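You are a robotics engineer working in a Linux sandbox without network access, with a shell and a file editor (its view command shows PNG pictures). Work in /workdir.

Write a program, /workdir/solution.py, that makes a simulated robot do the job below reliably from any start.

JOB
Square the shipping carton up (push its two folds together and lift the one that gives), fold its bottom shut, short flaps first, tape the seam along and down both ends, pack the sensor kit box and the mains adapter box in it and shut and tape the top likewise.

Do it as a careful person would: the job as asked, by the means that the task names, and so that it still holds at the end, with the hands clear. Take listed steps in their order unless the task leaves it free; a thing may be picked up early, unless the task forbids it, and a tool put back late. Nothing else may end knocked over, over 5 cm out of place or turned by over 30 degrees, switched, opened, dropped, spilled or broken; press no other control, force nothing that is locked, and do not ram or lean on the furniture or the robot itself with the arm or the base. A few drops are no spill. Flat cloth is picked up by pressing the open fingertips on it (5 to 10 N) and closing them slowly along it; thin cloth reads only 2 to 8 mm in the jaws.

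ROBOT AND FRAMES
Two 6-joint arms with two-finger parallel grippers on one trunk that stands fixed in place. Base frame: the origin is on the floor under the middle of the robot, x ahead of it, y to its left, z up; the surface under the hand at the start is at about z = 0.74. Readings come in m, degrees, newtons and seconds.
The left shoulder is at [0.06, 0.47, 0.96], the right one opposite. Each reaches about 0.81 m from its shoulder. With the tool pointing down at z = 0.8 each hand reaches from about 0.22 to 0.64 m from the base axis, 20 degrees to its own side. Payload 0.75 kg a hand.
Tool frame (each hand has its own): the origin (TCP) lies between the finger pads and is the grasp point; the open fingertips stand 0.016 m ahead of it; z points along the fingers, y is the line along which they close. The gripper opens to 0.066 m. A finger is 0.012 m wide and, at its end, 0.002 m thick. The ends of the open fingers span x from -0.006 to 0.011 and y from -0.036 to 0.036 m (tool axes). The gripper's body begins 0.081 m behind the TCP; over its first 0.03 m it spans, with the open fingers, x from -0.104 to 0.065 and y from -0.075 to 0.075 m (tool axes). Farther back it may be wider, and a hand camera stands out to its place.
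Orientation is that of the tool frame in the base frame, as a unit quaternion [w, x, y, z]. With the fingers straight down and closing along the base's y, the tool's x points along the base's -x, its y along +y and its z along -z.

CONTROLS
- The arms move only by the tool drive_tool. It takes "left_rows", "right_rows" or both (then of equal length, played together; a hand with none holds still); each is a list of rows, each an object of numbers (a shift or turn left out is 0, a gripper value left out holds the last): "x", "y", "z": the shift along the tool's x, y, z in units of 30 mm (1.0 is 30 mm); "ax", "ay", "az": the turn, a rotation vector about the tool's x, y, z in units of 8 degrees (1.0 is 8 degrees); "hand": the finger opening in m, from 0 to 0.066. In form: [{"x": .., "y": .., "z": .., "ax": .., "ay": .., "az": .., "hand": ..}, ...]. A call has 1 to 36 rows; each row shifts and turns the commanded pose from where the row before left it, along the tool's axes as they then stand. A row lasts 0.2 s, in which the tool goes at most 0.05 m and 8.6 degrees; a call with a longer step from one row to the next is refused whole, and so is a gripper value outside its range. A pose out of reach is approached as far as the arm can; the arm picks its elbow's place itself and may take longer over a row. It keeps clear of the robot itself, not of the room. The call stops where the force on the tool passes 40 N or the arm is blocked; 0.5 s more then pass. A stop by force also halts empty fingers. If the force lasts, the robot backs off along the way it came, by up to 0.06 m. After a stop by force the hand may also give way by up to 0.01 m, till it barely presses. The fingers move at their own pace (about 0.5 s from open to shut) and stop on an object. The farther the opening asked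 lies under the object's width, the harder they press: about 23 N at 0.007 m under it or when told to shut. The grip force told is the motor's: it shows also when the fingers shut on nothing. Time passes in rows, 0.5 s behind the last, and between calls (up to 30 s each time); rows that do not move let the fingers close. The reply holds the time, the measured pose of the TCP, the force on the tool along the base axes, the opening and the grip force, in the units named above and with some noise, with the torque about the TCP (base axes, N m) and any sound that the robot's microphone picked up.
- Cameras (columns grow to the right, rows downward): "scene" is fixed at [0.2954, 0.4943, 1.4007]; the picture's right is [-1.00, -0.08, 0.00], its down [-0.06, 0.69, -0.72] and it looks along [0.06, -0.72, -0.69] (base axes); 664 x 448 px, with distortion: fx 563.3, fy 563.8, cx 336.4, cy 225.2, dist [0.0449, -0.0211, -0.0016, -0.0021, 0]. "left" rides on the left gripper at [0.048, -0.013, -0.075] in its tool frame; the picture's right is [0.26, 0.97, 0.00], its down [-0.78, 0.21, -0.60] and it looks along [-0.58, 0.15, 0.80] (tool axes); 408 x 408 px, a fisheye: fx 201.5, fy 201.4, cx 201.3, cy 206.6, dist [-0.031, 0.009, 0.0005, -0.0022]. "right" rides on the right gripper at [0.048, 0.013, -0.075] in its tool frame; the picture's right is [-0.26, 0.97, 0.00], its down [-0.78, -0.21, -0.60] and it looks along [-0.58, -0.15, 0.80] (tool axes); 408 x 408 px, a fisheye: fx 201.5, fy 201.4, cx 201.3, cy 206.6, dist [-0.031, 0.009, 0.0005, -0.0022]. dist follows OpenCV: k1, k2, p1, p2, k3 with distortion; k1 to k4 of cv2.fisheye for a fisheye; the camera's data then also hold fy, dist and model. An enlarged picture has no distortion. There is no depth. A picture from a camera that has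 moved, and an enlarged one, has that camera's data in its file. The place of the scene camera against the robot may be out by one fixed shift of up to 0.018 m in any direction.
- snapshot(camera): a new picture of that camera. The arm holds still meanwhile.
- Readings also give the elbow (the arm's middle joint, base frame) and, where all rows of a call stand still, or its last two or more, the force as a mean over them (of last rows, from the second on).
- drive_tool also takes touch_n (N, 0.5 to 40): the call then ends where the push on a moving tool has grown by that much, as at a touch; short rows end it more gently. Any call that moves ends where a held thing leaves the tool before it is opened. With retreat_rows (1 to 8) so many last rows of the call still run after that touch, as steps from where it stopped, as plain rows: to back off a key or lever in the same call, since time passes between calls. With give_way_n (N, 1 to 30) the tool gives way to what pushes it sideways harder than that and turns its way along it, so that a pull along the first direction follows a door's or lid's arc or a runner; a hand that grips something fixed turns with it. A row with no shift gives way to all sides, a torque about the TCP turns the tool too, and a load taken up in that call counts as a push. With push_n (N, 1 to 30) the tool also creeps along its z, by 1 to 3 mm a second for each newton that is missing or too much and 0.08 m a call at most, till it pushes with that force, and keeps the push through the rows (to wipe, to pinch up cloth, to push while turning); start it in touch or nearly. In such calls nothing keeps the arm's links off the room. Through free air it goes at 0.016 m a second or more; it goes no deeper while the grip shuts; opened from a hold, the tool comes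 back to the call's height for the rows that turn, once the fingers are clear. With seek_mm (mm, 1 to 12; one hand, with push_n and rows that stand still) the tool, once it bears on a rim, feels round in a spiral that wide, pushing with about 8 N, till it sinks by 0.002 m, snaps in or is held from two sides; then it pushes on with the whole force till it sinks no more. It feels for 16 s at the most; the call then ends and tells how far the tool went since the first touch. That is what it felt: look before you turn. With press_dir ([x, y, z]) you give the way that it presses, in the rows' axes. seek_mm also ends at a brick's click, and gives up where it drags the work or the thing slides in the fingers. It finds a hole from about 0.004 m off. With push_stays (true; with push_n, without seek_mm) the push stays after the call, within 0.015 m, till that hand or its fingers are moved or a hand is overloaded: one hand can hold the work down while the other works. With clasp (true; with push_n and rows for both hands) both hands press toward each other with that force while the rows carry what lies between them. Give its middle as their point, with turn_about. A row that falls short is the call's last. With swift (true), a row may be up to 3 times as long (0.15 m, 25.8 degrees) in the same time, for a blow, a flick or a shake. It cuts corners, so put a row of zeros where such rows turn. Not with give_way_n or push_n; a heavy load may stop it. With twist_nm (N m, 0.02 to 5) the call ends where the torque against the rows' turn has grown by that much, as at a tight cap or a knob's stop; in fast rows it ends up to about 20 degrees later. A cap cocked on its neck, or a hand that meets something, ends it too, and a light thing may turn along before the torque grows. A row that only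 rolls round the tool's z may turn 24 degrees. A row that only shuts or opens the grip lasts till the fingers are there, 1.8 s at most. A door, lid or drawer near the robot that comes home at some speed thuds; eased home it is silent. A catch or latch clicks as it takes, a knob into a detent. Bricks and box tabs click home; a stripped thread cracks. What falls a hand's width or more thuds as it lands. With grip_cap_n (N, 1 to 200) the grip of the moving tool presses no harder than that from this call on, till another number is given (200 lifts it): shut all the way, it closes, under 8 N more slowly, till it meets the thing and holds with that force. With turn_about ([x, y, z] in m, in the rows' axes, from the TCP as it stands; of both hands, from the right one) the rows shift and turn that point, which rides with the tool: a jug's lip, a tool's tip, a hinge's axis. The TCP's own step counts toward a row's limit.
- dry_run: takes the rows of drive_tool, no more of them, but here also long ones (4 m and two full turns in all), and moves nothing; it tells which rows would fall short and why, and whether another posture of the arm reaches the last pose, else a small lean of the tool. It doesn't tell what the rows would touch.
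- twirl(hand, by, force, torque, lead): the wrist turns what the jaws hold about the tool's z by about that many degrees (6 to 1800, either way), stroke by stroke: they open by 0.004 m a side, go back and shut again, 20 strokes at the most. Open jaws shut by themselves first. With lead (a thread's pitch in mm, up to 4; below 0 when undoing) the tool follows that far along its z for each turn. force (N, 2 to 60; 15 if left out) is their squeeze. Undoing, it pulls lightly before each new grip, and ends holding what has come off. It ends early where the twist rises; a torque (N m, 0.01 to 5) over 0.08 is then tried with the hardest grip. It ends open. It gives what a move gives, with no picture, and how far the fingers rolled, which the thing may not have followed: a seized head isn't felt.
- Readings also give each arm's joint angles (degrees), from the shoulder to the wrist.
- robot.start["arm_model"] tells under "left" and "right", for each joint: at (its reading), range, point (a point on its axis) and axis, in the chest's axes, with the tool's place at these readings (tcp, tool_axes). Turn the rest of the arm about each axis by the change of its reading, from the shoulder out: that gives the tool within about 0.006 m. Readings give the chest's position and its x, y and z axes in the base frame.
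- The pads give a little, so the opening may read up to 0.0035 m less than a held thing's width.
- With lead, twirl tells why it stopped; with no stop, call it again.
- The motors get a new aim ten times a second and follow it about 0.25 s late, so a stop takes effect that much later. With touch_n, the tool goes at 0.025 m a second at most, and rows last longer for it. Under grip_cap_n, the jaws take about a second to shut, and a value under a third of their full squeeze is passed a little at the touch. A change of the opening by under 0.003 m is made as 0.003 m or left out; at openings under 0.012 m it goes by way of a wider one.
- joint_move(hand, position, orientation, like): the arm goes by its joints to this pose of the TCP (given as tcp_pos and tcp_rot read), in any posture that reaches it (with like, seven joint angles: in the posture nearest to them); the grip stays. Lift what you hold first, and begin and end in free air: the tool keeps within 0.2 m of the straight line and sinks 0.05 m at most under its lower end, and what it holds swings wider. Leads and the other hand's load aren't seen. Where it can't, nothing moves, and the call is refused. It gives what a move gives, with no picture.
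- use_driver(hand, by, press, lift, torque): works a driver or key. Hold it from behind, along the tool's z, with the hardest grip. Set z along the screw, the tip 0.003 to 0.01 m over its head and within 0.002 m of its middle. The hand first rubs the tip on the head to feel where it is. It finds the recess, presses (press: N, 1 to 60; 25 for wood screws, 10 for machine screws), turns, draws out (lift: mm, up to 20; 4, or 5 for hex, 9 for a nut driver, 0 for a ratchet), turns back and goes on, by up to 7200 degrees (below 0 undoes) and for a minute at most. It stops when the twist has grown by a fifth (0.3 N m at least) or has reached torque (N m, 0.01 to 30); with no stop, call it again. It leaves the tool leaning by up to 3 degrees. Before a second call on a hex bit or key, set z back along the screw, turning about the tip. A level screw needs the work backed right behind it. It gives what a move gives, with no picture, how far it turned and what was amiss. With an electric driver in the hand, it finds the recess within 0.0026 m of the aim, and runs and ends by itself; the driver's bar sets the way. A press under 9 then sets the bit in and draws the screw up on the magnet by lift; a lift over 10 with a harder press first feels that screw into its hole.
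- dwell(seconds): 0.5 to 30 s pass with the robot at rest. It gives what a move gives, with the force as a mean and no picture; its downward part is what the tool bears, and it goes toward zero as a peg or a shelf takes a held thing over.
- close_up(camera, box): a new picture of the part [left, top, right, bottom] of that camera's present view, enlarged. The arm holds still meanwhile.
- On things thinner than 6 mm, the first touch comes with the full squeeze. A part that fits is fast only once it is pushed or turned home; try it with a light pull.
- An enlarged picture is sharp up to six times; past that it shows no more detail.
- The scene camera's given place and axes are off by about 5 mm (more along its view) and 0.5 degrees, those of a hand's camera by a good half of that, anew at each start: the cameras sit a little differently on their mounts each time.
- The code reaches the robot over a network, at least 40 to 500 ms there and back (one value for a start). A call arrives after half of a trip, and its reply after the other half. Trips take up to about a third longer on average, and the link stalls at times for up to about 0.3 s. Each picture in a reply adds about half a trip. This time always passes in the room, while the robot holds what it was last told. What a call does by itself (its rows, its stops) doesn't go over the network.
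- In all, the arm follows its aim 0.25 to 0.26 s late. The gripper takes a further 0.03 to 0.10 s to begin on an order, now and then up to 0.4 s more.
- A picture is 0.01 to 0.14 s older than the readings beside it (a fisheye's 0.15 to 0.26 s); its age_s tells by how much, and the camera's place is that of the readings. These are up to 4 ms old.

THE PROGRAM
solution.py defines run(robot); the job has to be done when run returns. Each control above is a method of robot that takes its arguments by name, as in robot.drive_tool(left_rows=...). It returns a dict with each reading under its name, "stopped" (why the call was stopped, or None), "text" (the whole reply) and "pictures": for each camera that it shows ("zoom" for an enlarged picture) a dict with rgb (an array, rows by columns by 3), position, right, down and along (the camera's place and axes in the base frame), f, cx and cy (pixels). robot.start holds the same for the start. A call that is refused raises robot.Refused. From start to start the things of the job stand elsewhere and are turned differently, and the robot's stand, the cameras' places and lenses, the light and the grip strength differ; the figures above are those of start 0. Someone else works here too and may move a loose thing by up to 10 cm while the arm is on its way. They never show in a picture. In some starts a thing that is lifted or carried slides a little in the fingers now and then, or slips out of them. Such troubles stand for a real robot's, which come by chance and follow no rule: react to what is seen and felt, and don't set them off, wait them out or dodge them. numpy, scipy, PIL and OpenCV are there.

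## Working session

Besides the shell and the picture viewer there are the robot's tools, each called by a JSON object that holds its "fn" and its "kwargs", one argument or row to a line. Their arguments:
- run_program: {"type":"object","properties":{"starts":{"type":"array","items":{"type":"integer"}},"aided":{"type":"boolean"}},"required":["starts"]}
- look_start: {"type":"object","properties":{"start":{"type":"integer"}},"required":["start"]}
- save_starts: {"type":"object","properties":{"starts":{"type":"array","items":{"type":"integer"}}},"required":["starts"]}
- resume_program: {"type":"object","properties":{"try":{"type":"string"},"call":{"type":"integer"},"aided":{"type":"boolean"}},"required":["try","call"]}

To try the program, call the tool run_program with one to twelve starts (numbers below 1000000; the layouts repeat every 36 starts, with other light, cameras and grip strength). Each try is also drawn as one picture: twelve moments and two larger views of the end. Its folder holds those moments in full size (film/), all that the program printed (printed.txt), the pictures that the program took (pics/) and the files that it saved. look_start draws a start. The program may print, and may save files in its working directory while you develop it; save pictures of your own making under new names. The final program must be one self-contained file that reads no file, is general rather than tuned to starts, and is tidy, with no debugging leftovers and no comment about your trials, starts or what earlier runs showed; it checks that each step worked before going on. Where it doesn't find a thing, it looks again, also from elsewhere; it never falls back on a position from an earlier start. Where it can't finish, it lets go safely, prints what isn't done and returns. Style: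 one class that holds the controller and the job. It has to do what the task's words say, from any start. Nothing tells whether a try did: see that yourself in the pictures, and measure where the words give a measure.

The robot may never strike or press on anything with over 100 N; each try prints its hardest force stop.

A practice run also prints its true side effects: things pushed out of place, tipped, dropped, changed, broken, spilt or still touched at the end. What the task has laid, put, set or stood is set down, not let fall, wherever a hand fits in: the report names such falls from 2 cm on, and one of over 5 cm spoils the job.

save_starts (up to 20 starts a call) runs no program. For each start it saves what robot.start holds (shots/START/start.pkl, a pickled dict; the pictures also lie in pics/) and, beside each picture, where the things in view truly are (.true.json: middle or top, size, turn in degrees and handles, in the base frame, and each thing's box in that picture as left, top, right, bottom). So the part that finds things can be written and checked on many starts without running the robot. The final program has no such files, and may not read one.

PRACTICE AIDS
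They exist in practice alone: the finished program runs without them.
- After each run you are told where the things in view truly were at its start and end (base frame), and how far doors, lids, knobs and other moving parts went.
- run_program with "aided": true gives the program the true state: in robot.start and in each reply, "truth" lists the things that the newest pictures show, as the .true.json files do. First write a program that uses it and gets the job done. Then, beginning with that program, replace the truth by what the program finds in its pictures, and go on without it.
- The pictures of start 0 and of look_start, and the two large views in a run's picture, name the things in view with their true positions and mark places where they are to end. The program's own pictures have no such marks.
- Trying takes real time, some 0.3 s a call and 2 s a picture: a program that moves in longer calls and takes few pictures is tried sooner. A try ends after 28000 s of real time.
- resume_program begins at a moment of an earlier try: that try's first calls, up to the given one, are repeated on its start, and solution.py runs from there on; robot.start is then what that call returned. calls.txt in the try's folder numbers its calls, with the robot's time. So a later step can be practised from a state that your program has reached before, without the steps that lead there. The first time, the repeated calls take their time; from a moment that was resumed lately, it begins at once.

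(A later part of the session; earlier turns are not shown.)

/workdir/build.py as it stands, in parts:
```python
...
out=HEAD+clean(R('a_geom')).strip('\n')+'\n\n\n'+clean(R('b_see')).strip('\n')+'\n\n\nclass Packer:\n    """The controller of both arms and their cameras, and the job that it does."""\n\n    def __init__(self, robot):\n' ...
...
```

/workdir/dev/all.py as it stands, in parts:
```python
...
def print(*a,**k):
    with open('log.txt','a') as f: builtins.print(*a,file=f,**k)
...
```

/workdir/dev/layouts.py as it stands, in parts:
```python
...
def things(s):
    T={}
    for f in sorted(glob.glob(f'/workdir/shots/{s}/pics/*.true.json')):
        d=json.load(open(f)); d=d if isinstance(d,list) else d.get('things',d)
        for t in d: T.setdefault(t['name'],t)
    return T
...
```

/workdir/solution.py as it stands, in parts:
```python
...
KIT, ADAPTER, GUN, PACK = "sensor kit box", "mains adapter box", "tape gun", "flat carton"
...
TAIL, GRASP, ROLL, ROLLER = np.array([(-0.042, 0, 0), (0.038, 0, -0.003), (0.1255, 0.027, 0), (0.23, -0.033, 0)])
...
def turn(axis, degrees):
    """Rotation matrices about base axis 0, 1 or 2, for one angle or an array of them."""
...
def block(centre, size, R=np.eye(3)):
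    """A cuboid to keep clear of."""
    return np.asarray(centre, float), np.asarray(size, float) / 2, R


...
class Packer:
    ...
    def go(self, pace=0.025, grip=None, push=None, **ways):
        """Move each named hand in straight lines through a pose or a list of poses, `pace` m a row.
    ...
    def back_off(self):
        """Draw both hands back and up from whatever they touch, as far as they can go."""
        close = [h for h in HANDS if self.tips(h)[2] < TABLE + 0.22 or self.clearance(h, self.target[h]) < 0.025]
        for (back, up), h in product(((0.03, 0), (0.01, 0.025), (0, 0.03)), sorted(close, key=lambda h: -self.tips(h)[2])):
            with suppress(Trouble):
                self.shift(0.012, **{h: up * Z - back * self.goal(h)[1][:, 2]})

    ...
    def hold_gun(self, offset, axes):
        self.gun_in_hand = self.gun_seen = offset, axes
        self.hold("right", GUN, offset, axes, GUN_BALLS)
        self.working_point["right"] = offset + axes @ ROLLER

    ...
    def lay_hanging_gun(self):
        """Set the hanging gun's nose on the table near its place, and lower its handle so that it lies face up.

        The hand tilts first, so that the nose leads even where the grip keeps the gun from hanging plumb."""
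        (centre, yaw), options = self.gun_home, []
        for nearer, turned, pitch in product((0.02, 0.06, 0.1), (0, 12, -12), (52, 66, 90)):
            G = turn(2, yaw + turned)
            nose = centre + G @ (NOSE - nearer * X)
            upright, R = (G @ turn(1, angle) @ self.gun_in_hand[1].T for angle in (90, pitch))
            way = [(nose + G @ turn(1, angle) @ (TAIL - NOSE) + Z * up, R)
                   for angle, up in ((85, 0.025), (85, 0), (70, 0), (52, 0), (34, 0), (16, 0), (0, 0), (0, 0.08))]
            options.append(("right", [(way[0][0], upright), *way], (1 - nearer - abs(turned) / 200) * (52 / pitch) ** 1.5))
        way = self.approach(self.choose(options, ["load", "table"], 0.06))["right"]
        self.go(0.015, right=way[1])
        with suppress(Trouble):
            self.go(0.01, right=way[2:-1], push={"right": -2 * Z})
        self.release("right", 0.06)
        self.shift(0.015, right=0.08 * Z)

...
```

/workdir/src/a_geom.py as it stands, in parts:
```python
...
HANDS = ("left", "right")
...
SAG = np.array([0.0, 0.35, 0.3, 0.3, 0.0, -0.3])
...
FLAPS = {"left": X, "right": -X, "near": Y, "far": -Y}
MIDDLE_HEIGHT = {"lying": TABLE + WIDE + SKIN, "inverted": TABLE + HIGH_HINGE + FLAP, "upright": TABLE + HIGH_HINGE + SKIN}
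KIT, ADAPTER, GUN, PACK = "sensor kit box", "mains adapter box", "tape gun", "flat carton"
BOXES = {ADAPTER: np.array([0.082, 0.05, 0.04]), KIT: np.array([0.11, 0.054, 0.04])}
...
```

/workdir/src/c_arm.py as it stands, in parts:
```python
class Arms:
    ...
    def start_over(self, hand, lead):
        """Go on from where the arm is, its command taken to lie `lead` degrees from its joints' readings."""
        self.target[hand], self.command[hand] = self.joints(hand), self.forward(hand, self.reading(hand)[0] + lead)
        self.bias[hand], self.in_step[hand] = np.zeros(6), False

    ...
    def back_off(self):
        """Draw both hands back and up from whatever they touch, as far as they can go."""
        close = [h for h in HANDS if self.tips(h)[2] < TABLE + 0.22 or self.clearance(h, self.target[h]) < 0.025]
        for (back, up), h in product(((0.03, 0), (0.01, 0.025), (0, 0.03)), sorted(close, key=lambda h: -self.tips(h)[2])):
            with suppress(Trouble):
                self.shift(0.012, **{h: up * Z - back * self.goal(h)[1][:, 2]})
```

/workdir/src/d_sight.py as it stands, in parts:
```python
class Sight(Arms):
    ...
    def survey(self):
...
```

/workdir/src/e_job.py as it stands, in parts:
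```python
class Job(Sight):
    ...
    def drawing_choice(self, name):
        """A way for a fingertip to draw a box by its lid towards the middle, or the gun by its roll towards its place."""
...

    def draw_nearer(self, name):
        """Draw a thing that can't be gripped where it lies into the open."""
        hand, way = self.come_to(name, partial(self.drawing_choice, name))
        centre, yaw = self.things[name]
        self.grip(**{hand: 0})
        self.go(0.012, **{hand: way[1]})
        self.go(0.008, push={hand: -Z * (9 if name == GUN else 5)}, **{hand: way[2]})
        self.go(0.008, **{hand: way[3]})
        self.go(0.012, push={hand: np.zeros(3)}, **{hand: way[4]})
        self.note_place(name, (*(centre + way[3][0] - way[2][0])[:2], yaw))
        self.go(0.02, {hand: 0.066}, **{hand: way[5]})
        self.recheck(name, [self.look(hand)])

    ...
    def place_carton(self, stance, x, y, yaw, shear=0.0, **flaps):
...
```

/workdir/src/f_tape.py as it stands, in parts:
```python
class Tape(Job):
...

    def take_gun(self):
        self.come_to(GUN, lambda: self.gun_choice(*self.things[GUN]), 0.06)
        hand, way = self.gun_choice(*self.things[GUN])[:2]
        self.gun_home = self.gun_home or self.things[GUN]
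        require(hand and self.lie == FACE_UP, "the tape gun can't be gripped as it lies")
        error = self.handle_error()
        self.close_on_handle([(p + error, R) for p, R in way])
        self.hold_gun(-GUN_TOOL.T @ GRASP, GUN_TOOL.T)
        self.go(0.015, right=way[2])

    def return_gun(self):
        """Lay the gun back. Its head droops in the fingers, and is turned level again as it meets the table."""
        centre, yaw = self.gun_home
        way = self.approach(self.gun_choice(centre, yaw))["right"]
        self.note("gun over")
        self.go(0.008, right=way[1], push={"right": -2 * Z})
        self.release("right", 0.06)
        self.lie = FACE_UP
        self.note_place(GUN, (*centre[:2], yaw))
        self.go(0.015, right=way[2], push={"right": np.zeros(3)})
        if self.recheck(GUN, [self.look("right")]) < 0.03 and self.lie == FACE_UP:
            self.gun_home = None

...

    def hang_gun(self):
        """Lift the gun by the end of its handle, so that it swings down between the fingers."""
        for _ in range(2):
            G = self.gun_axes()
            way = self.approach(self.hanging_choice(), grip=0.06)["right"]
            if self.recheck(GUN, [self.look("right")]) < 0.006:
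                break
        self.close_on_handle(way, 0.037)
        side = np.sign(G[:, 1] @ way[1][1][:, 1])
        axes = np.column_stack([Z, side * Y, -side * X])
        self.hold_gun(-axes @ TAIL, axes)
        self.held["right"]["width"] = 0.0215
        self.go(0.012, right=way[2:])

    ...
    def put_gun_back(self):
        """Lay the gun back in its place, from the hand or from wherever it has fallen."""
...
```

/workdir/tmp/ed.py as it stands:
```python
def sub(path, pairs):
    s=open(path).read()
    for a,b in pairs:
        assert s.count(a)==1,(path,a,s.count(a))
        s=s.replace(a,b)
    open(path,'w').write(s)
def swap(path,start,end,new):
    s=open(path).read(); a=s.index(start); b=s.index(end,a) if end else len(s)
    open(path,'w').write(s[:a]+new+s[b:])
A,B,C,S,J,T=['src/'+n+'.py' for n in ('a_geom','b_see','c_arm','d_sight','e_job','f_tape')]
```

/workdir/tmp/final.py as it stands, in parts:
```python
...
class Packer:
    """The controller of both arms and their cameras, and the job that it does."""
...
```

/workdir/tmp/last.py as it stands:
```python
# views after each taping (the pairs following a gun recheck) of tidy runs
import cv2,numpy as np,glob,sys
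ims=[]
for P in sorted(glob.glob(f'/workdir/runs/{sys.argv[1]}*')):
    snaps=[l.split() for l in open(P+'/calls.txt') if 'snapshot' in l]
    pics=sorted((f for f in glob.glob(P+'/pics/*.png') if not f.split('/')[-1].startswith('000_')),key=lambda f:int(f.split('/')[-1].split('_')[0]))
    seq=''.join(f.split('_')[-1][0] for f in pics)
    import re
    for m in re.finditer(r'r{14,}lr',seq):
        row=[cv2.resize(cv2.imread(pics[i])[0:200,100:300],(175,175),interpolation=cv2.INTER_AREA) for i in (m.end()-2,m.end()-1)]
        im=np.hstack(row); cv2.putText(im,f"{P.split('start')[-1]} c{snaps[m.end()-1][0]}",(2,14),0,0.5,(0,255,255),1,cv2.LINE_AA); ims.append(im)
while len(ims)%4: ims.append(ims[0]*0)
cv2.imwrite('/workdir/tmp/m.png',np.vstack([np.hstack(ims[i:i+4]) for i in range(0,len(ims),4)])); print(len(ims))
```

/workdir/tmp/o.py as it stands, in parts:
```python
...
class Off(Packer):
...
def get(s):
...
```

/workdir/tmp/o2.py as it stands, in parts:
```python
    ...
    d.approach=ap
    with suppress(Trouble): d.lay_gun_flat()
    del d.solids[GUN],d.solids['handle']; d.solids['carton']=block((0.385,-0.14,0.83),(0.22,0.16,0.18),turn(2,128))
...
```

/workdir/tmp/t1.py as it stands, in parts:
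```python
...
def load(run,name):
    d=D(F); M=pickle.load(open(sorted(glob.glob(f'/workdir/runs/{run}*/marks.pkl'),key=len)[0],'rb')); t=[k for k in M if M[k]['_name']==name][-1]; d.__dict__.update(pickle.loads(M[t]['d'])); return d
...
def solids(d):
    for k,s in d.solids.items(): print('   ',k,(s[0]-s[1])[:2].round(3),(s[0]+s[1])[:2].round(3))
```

View /workdir/tmp/m.png

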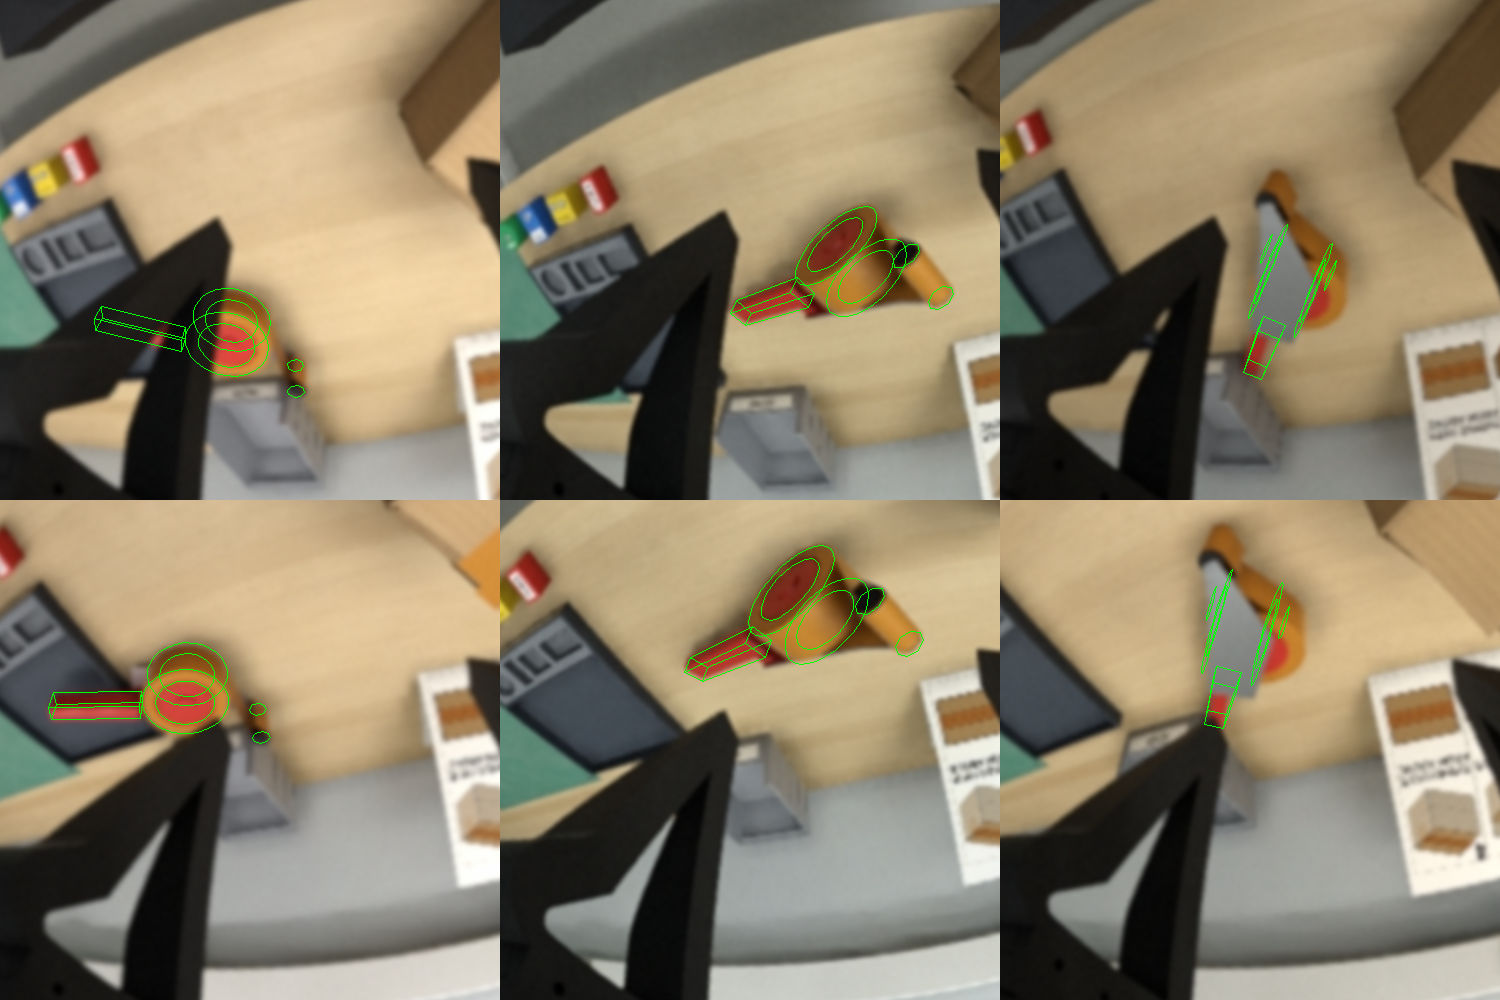

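```bash
cd /workdir && cat > tmp/e.py <<'E'
from ed import *
sub(T,[('''            upright, R = (G @ turn(1, angle) @ self.gun_in_hand[1].T for angle in (90, pitch))
''','''            R = G @ turn(1, pitch) @ self.gun_in_hand[1].T
'''),
('[(way[0][0], upright), *way]','way'),('((85, 0.025), (85, 0),','((85, 0.035), (85, 0),'),
('product((0.02, 0.06, 0.1), (0, 12, -12), (52, 66, 90))','product((0.02, 0.06, 0.1), (0, 12, -12, 25, -25), (52, 66, 90))'),
('''        self.go(0.015, right=way[1])
        with suppress(Trouble):
            self.go(0.01, right=way[2:-1]''','''        with suppress(Trouble):
            self.go(0.01, right=way[1:-1]'''),
('The hand tilts first, so','The hand is tilted, so')])
E
PYTHONPATH=tmp python tmp/e.py && python build.py && python tmp/lint.py && cat > tmp/o3.py <<'E'
exec(open('/workdir/tmp/o.py').read())
for s in map(int,sys.argv[1:]):
    d=get(s); out=[f'== {s}']; t=time.time()
    def ap(c,**k):
        out.append(f'{c[0]} {c[3]:.1f} p {c[1] and np.degrees(np.arcsin(-c[1][-1][1][2,2])).round()} {c[1] and c[1][0][0].round(2)} t {time.time()-t:.1f}'); raise Trouble
    d.approach=ap
    del d.solids[GUN],d.solids['handle']; d.solids['carton']=block((0.385,-0.14,0.83),(0.22,0.16,0.18),turn(2,128))
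    for side in (1,-1):
        ax=np.column_stack([Z,side*Y,-side*X]); d.hold_gun(-ax@TAIL,ax)
        with suppress(Trouble): d.lay_hanging_gun()
    print(' | '.join(out))
E
export OMP_NUM_THREADS=1 OPENBLAS_NUM_THREADS=1; (python tmp/o3.py 154 150 & python tmp/o3.py 171 174; wait) 2>&1 | tail -20; grep -n "def lay_hanging_gun" -A22 solution.py; grep -n "LOUD\|DRAW\|self.note(\|self.mark(" solution.py
```

```text
2032 lines; longest 144
attr undefined set() never read set() clash set()
not in init set()
== 154 | right 9.5 p 52.0 [ 0.63 -0.45  1.06] t 0.1 | right 8.4 p 52.0 [ 0.6  -0.26  1.06] t 0.2
== 150 | right 7.5 p 52.0 [ 0.54 -0.36  1.06] t 0.1 | right 3.5 p 90.0 [ 0.5  -0.38  1.06] t 0.4
== 171 | right 10.1 p 52.0 [ 0.66 -0.49  1.06] t 0.1 | right 7.7 p 52.0 [ 0.63 -0.48  1.06] t 0.2
== 174 | right 5.0 p 52.0 [ 0.62 -0.53  1.06] t 0.3 | right 6.4 p 52.0 [ 0.62 -0.53  1.06] t 0.5
1774:    def lay_hanging_gun(self):
1775-        """Set the hanging gun's nose on the table near its place, and lower its handle so that it lies face up.
1776-
1777-        The hand is tilted, so that the nose leads even where the grip keeps the gun from hanging plumb."""
1778-        (centre, yaw), options = self.gun_home, []
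1779-        for nearer, turned, pitch in product((0.02, 0.06, 0.1), (0, 12, -12, 25, -25), (52, 66, 90)):
1780-            G = turn(2, yaw + turned)
1781-            nose = centre + G @ (NOSE - nearer * X)
1782-            R = G @ turn(1, pitch) @ self.gun_in_hand[1].T
1783-            way = [(nose + G @ turn(1, angle) @ (TAIL - NOSE) + Z * up, R)
1784-                   for angle, up in ((85, 0.035), (85, 0), (70, 0), (52, 0), (34, 0), (16, 0), (0, 0), (0, 0.08))]
1785-            options.append(("right", way, (1 - nearer - abs(turned) / 200) * (52 / pitch) ** 1.5))
1786-        way = self.approach(self.choose(options, ["load", "table"], 0.06))["right"]
1787-        with suppress(Trouble):
1788-            self.go(0.01, right=way[1:-1], push={"right": -2 * Z})
1789-        self.release("right", 0.06)
1790-        self.shift(0.015, right=0.08 * Z)
1791-
1792-    def put_gun_back(self):
1793-        """Lay the gun back in its place, from the hand or from wherever it has fallen."""
1794-        for _ in range(10):
1795-            if not self.gun_home:
1796-                return
```

```bash
cd /workdir && cp solution.py hist/final3.py && cat > solution.py <<'E'
import pickle
exec(open('/workdir/hist/final3.py').read())
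def run(robot):
    d=Packer(robot); d.__dict__.update(pickle.load(open('/workdir/tmp/cal154.pkl','rb')))
    for k in (PACK,KIT,ADAPTER): d.solids.pop(k,None)
    for h in HANDS: d.start_over(h,-SAG)
    d.gun_home=d.things[GUN]; d.place_carton('inverted',0.372,-0.136,130,near=90,far=90,left=90,right=90)
    for name in ('hang_gun','lay_hanging_gun','take_gun','return_gun','lay_gun_flat','draw_nearer'):
        def f(*a,old=getattr(d,name),name=name): print(name,d.things[GUN],np.round(d.lie)); return old(*a)
        setattr(d,name,f)
    for k in range(2):
        try: d.put_gun_back(); print('home',d.things[GUN]); break
        except Trouble as t: print(t); d.back_off()
E
```

```text
(no output)
```

{"fn": "resume_program", "kwargs": {
  "try": "125_start154",
  "call": 297
}}

```text
start 154: the program ran to its end; ended at 714 s after 58 calls; force stops 0; side effects: pk node is still touched; pk adapter is still touched; picture: runs/127_start154/film.png
truly, at the start (base frame, m): shipping carton middle [0.462, -0.032, 0.742], turned -83.0 degrees; sensor kit box middle [0.616, 0.174, 0.76], turned 36.0 degrees; shipping carton inside top [0.418, -0.037, 0.818], turned -83.0 degrees; mains adapter box middle [0.453, 0.146, 0.76], turned 169.0 degrees; blue patch plug middle [0.472, 0.298, 0.746], turned -90.0 degrees; blue patch lead middle [0.363, 0.322, 0.743]; blue patch plug middle [0.472, 0.346, 0.746], turned -90.0 degrees; shipping carton back bottom flap middle [0.392, -0.191, 0.751], turned to 0.0 degrees (shut 90.0, open 0.0); shipping carton front bottom flap middle [0.374, -0.042, 0.742], turned to 0.0 degrees (shut 90.0, open 0.0); shipping carton left bottom flap middle [0.375, -0.012, 0.748], turned to 0.0 degrees (shut 90.0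, open 0.0); shipping carton right bottom flap middle [0.399, -0.221, 0.744], turned to -0.0 degrees (shut 90.0, open 0.0); black patch plug middle [0.472, 0.402, 0.746], turned -90.0 degrees; shipping carton back wall middle [0.48, -0.181, 0.751], turned to 178.0 degrees (shut 90.0, open 0.0); shipping carton left wall middle [0.459, -0.002, 0.748], turned to 2.0 degrees (shut 90.0, open 0.0); black patch lead middle [0.363, 0.426, 0.743]; shipping carton right wall middle [0.483, -0.211, 0.744], turned to 2.0 degrees (shut 90.0, open 0.0)
truly, at the end (base frame, m): shipping carton middle [0.313, -0.185, 0.866], turned -50.0 degrees; sensor kit box middle [0.094, -0.044, 0.853], turned 0.0 degrees; mains adapter box middle [0.095, 0.083, 0.853], turned 150.0 degrees; red tape gun middle [0.496, -0.353, 0.769], turned 8.0 degrees; shipping carton right wall middle [0.442, -0.221, 0.866], turned to 87.4 degrees (shut 90.0, open 0.0); shipping carton right top flap middle [0.442, -0.221, 0.782], turned to 0.0 degrees (shut 90.0, open 0.0); shipping carton right bottom flap middle [0.419, -0.19, 0.91], turned to 94.5 degrees (shut 90.0, open 0.0); shipping carton front top flap middle [0.313, -0.184, 0.778], turned to 0.9 degrees (shut 90.0, open 0.0); shipping carton front bottom flap middle [0.342, -0.16, 0.917], turned to 90.3 degrees (shut 90.0, open 0.0); shipping carton back bottom flap middle [0.406, -0.116, 0.917], turned to 90.4 degrees (shut 90.0, open 0.0); shipping carton back wall middle [0.436, -0.092, 0.866], turned to 92.6 degrees (shut 90.0, open 0.0); shipping carton back top flap middle [0.436, -0.092, 0.778], turned to 0.1 degrees (shut 90.0, open 0.0); shipping carton left bottom flap middle [0.329, -0.086, 0.91], turned to 94.2 degrees (shut 90.0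, open 0.0); blue patch lead middle [0.363, 0.322, 0.743]; black patch lead middle [0.363, 0.426, 0.743]; shipping carton left wall middle [0.306, -0.056, 0.866], turned to 87.4 degrees (shut 90.0, open 0.0)
truly, parts that move: shipping carton back bottom flap turns from 90 (shut) to 0 (open) degrees: 0 at the start, -1.5 to 90.4 on the way, 90.4 at the end; shipping carton front bottom flap turns from 90 (shut) to 0 (open) degrees: 0 at the start, -1.5 to 90.4 on the way, 90.3 at the end; shipping carton left bottom flap turns from 90 (shut) to 0 (open) degrees: 0 at the start, 0 to 172 on the way, 94.2 at the end; shipping carton right bottom flap turns from 90 (shut) to 0 (open) degrees: -0 at the start, -0 to 172 on the way, 94.5 at the end; shipping carton back wall turns from 90 (shut) to 0 (open) degrees: 178 at the start, 49.5 to 178 on the way, 92.6 at the end; shipping carton left wall turns from 90 (shut) to 0 (open) degrees: 2 at the start, 2 to 130.5 on the way, 87.4 at the end; shipping carton right wall turns from 90 (shut) to 0 (open) degrees: 2 at the start, 2 to 130.5 on the way, 87.4 at the end; shipping carton back top flap turns from 90 (shut) to 0 (open) degrees: 0 at the start, -1.1 to 4 on the way, 0.1 at the end
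hang_gun (array([ 0.5622526 , -0.65373586,  0.79081624]), np.float64(58.39296318888165)) [ 5. -6.]
lay_hanging_gun (array([ 0.55826578, -0.65125063,  0.79335677]), np.float64(57.99796926444273)) [ 6. -6.]
take_gun (array([ 0.41832935, -0.39518459,  0.769     ]), np.float64(33.53880896199314)) [0 0]
return_gun (array([ 0.41473627, -0.39371036,  0.769     ]), np.float64(33.21941336685322)) [0 0]
home (array([ 0.41305112, -0.38305731,  0.769     ]), np.float64(8.73299860303274))
```

```bash
cd /workdir && cp hist/final3.py solution.py
```

```text
(no output)
```

```bash
cd /workdir && ls -d runs/12[5-9]* | tail -4; ls -la --time-style=full-iso runs/126* 2>/dev/null | head; cmp solution.py hist/final3.py && echo same; cat > tmp/o4.py <<'E'
exec(open('/workdir/tmp/o.py').read())
s=int(sys.argv[1]); old=pickle.load(open(f'/workdir/tmp/cal{s}.pkl','rb')); d=Off(s); t=time.time(); d.survey()
print(s,'survey t',round(time.time()-t,1),{k:float(np.abs(np.r_[d.things[k]]-np.r_[old['things'][k]]).max().round(6)) for k in d.things},
      max(float(np.abs(a-b).max()) for k in d.solids for a,b in zip(d.solids[k],old['solids'][k])), [round(d.drawing_choice(n)[3],1) for n in BOXES])
d.gun_home=d.things[GUN][0]+(-.08,0,0),0; print('draw gun',d.drawing_choice(GUN)[3])
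E
export OMP_NUM_THREADS=1 OPENBLAS_NUM_THREADS=1; (timeout 60 python tmp/o4.py 150 & timeout 60 python tmp/o4.py 171; wait) 2>&1 | tail; uptime
```

```text
runs/125_start154
runs/125_start155
runs/125_start171
runs/127_start154
same
171 survey t 12.1 {'flat carton': 0.0, 'tape gun': 0.0, 'sensor kit box': 0.0, 'mains adapter box': 0.0} 0.0 [np.float64(10.1), np.float64(10.0)]
draw gun 11.850245783264402
150 survey t 12.4 {'flat carton': 0.0, 'tape gun': 0.0, 'sensor kit box': 0.0, 'mains adapter box': 0.0} 0.0 [np.float64(10.1), np.float64(10.0)]
draw gun 11.881219793428693
 18:41:09 up 23:09,  0 users,  load average: 0.46, 0.12, 0.05
```

{"fn": "run_program", "kwargs": {
  "starts": [173]
}}

```text
start 173: the program ran to its end; ended at 1581 s after 916 calls; force stops 1, the hardest at 40 N; side effects: none; picture: runs/128_start173/film.png
truly, at the start (base frame, m): sensor kit box middle [0.558, 0.121, 0.76], turned -164.0 degrees; shipping carton inside top [0.415, -0.045, 0.818], turned -113.0 degrees; mains adapter box middle [0.408, 0.143, 0.76], turned 48.0 degrees; shipping carton back bottom flap middle [0.315, -0.165, 0.751], turned to 0.0 degrees (shut 90.0, open 0.0); shipping carton front bottom flap middle [0.374, -0.028, 0.742], turned to 0.0 degrees (shut 90.0, open 0.0); shipping carton left bottom flap middle [0.39, -0.002, 0.748], turned to 0.0 degrees (shut 90.0, open 0.0); shipping carton back wall middle [0.397, -0.2, 0.751], turned to 178.0 degrees (shut 90.0, open 0.0); shipping carton right bottom flap middle [0.307, -0.195, 0.744], turned to -0.0 degrees (shut 90.0, open 0.0); blue patch plug middle [0.472, 0.248, 0.746], turned -90.0 degrees; blue patch lead middle [0.363, 0.272, 0.743]; shipping carton left wall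 middle [0.468, -0.035, 0.748], turned to 2.0 degrees (shut 90.0, open 0.0); shipping carton right wall middle [0.385, -0.228, 0.744], turned to 2.0 degrees (shut 90.0, open 0.0); blue patch plug middle [0.472, 0.296, 0.746], turned -90.0 degrees; shipping carton back top flap middle [0.478, -0.236, 0.751], turned to 0.0 degrees (shut 90.0, open 0.0); shipping carton front top flap middle [0.538, -0.098, 0.742], turned to 0.0 degrees (shut 90.0, open 0.0); shipping carton left top flap middle [0.546, -0.069, 0.748], turned to 0.0 degrees (shut 90.0, open 0.0)
truly, at the end (base frame, m): shipping carton middle [0.455, -0.102, 0.792], turned -50.0 degrees; shipping carton back top flap middle [0.371, -0.181, 0.843], turned to 90.1 degrees (shut 90.0, open 0.0); shipping carton right top flap middle [0.442, -0.207, 0.839], turned to 90.0 degrees (shut 90.0, open 0.0); shipping carton back wall middle [0.342, -0.206, 0.792], turned to 92.2 degrees (shut 90.0, open 0.0); black patch lead middle [0.363, 0.376, 0.743]; blue patch lead middle [0.363, 0.272, 0.743]; shipping carton right wall middle [0.468, -0.235, 0.792], turned to 87.8 degrees (shut 90.0, open 0.0); shipping carton front top flap middle [0.426, -0.127, 0.843], turned to 90.3 degrees (shut 90.0, open 0.0); green patch lead middle [0.363, 0.48, 0.743]; shipping carton left top flap middle [0.354, -0.1, 0.83], turned to 103.9 degrees (shut 90.0, open 0.0); black patch plug middle [0.472, 0.352, 0.746], turned -90.0 degrees; blue patch plug middle [0.472, 0.296, 0.746], turned -90.0 degrees; green patch plug middle [0.472, 0.456, 0.746], turned -90.0 degrees; blue patch plug middle [0.472, 0.248, 0.746], turned -90.0 degrees; red tape gun middle [0.497, -0.439, 0.769], turned 9.0 degrees; green patch plug middle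 [0.472, 0.504, 0.746], turned -90.0 degrees
truly, parts that move: shipping carton back bottom flap turns from 90 (shut) to 0 (open) degrees: 0 at the start, -1.5 to 90.4 on the way, 90 at the end; shipping carton front bottom flap turns from 90 (shut) to 0 (open) degrees: 0 at the start, -1.5 to 90.4 on the way, 90 at the end; shipping carton left bottom flap turns from 90 (shut) to 0 (open) degrees: 0 at the start, 0 to 172 on the way, 89.7 at the end; shipping carton back wall turns from 90 (shut) to 0 (open) degrees: 178 at the start, 50.7 to 178 on the way, 92.2 at the end; shipping carton right bottom flap turns from 90 (shut) to 0 (open) degrees: -0 at the start, -0 to 172 on the way, 89.7 at the end; shipping carton left wall turns from 90 (shut) to 0 (open) degrees: 2 at the start, 2 to 129.3 on the way, 87.8 at the end; shipping carton right wall turns from 90 (shut) to 0 (open) degrees: 2 at the start, 2 to 129.3 on the way, 87.8 at the end; shipping carton back top flap turns from 90 (shut) to 0 (open) degrees: 0 at the start, -63.4 to 90.8 on the way, 90.1 at the end
Could not tape its top: stopped in row 7 (left hand): the force on the tool passed its limit at 40 N.
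Could not tape its top: the tape doesn't lie right.
Could not tape its top: the tape doesn't lie right.
Could not tape its top: the tape doesn't lie right.
Could not tape its top: the tape doesn't lie right.
Not done: tape its top.
```

```bash
cd /workdir && python tmp/last.py 125_
```

```text
24
```

View /workdir/tmp/m.png

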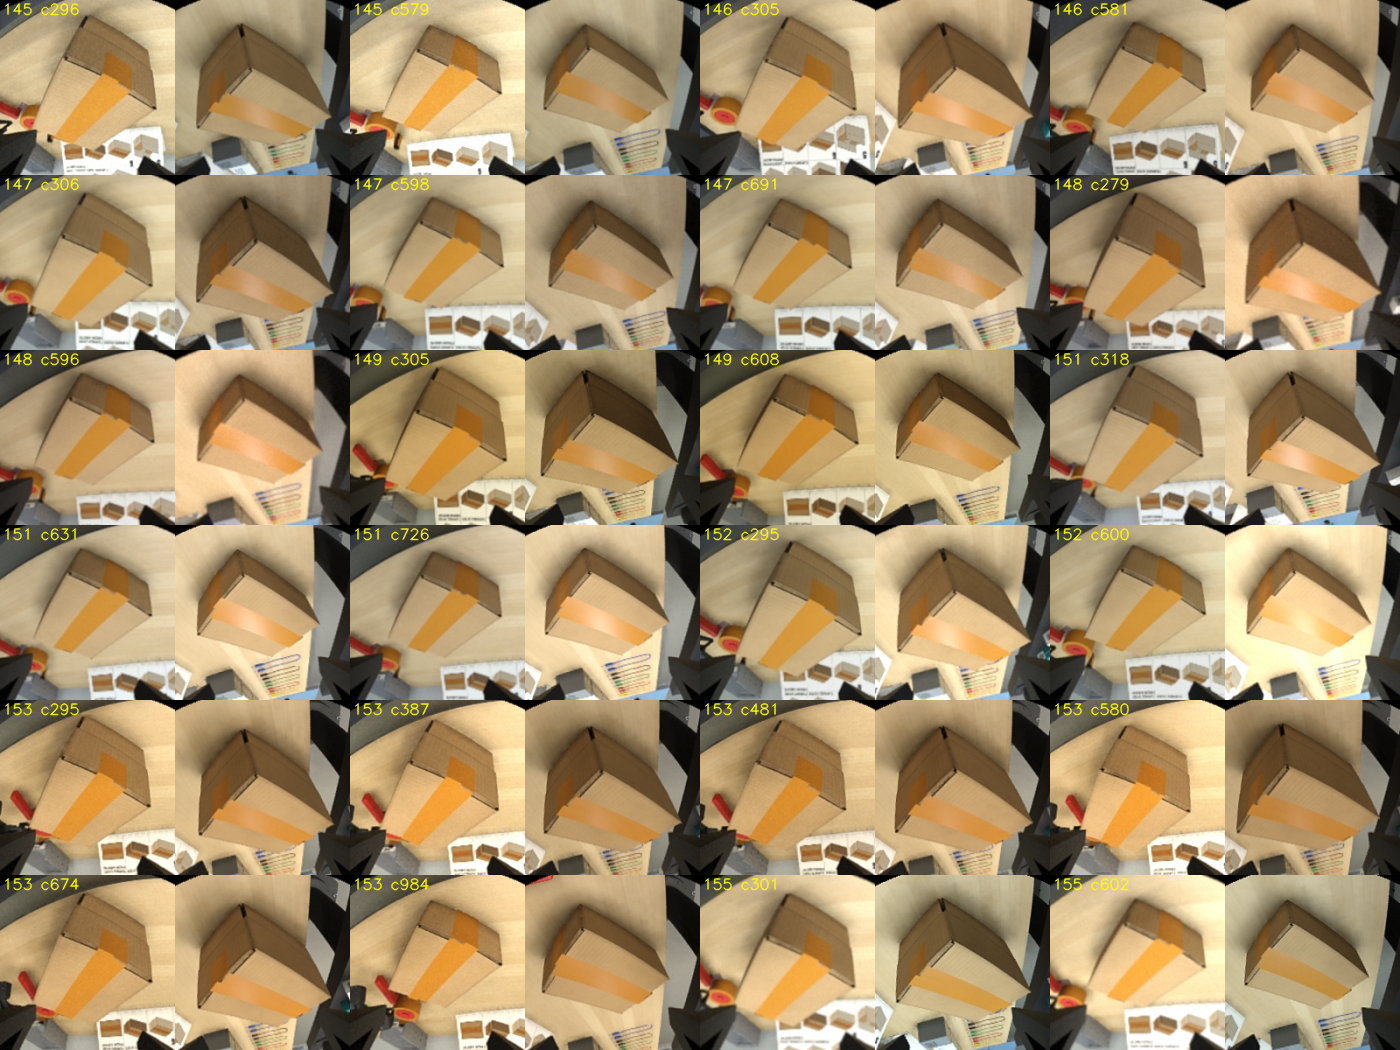

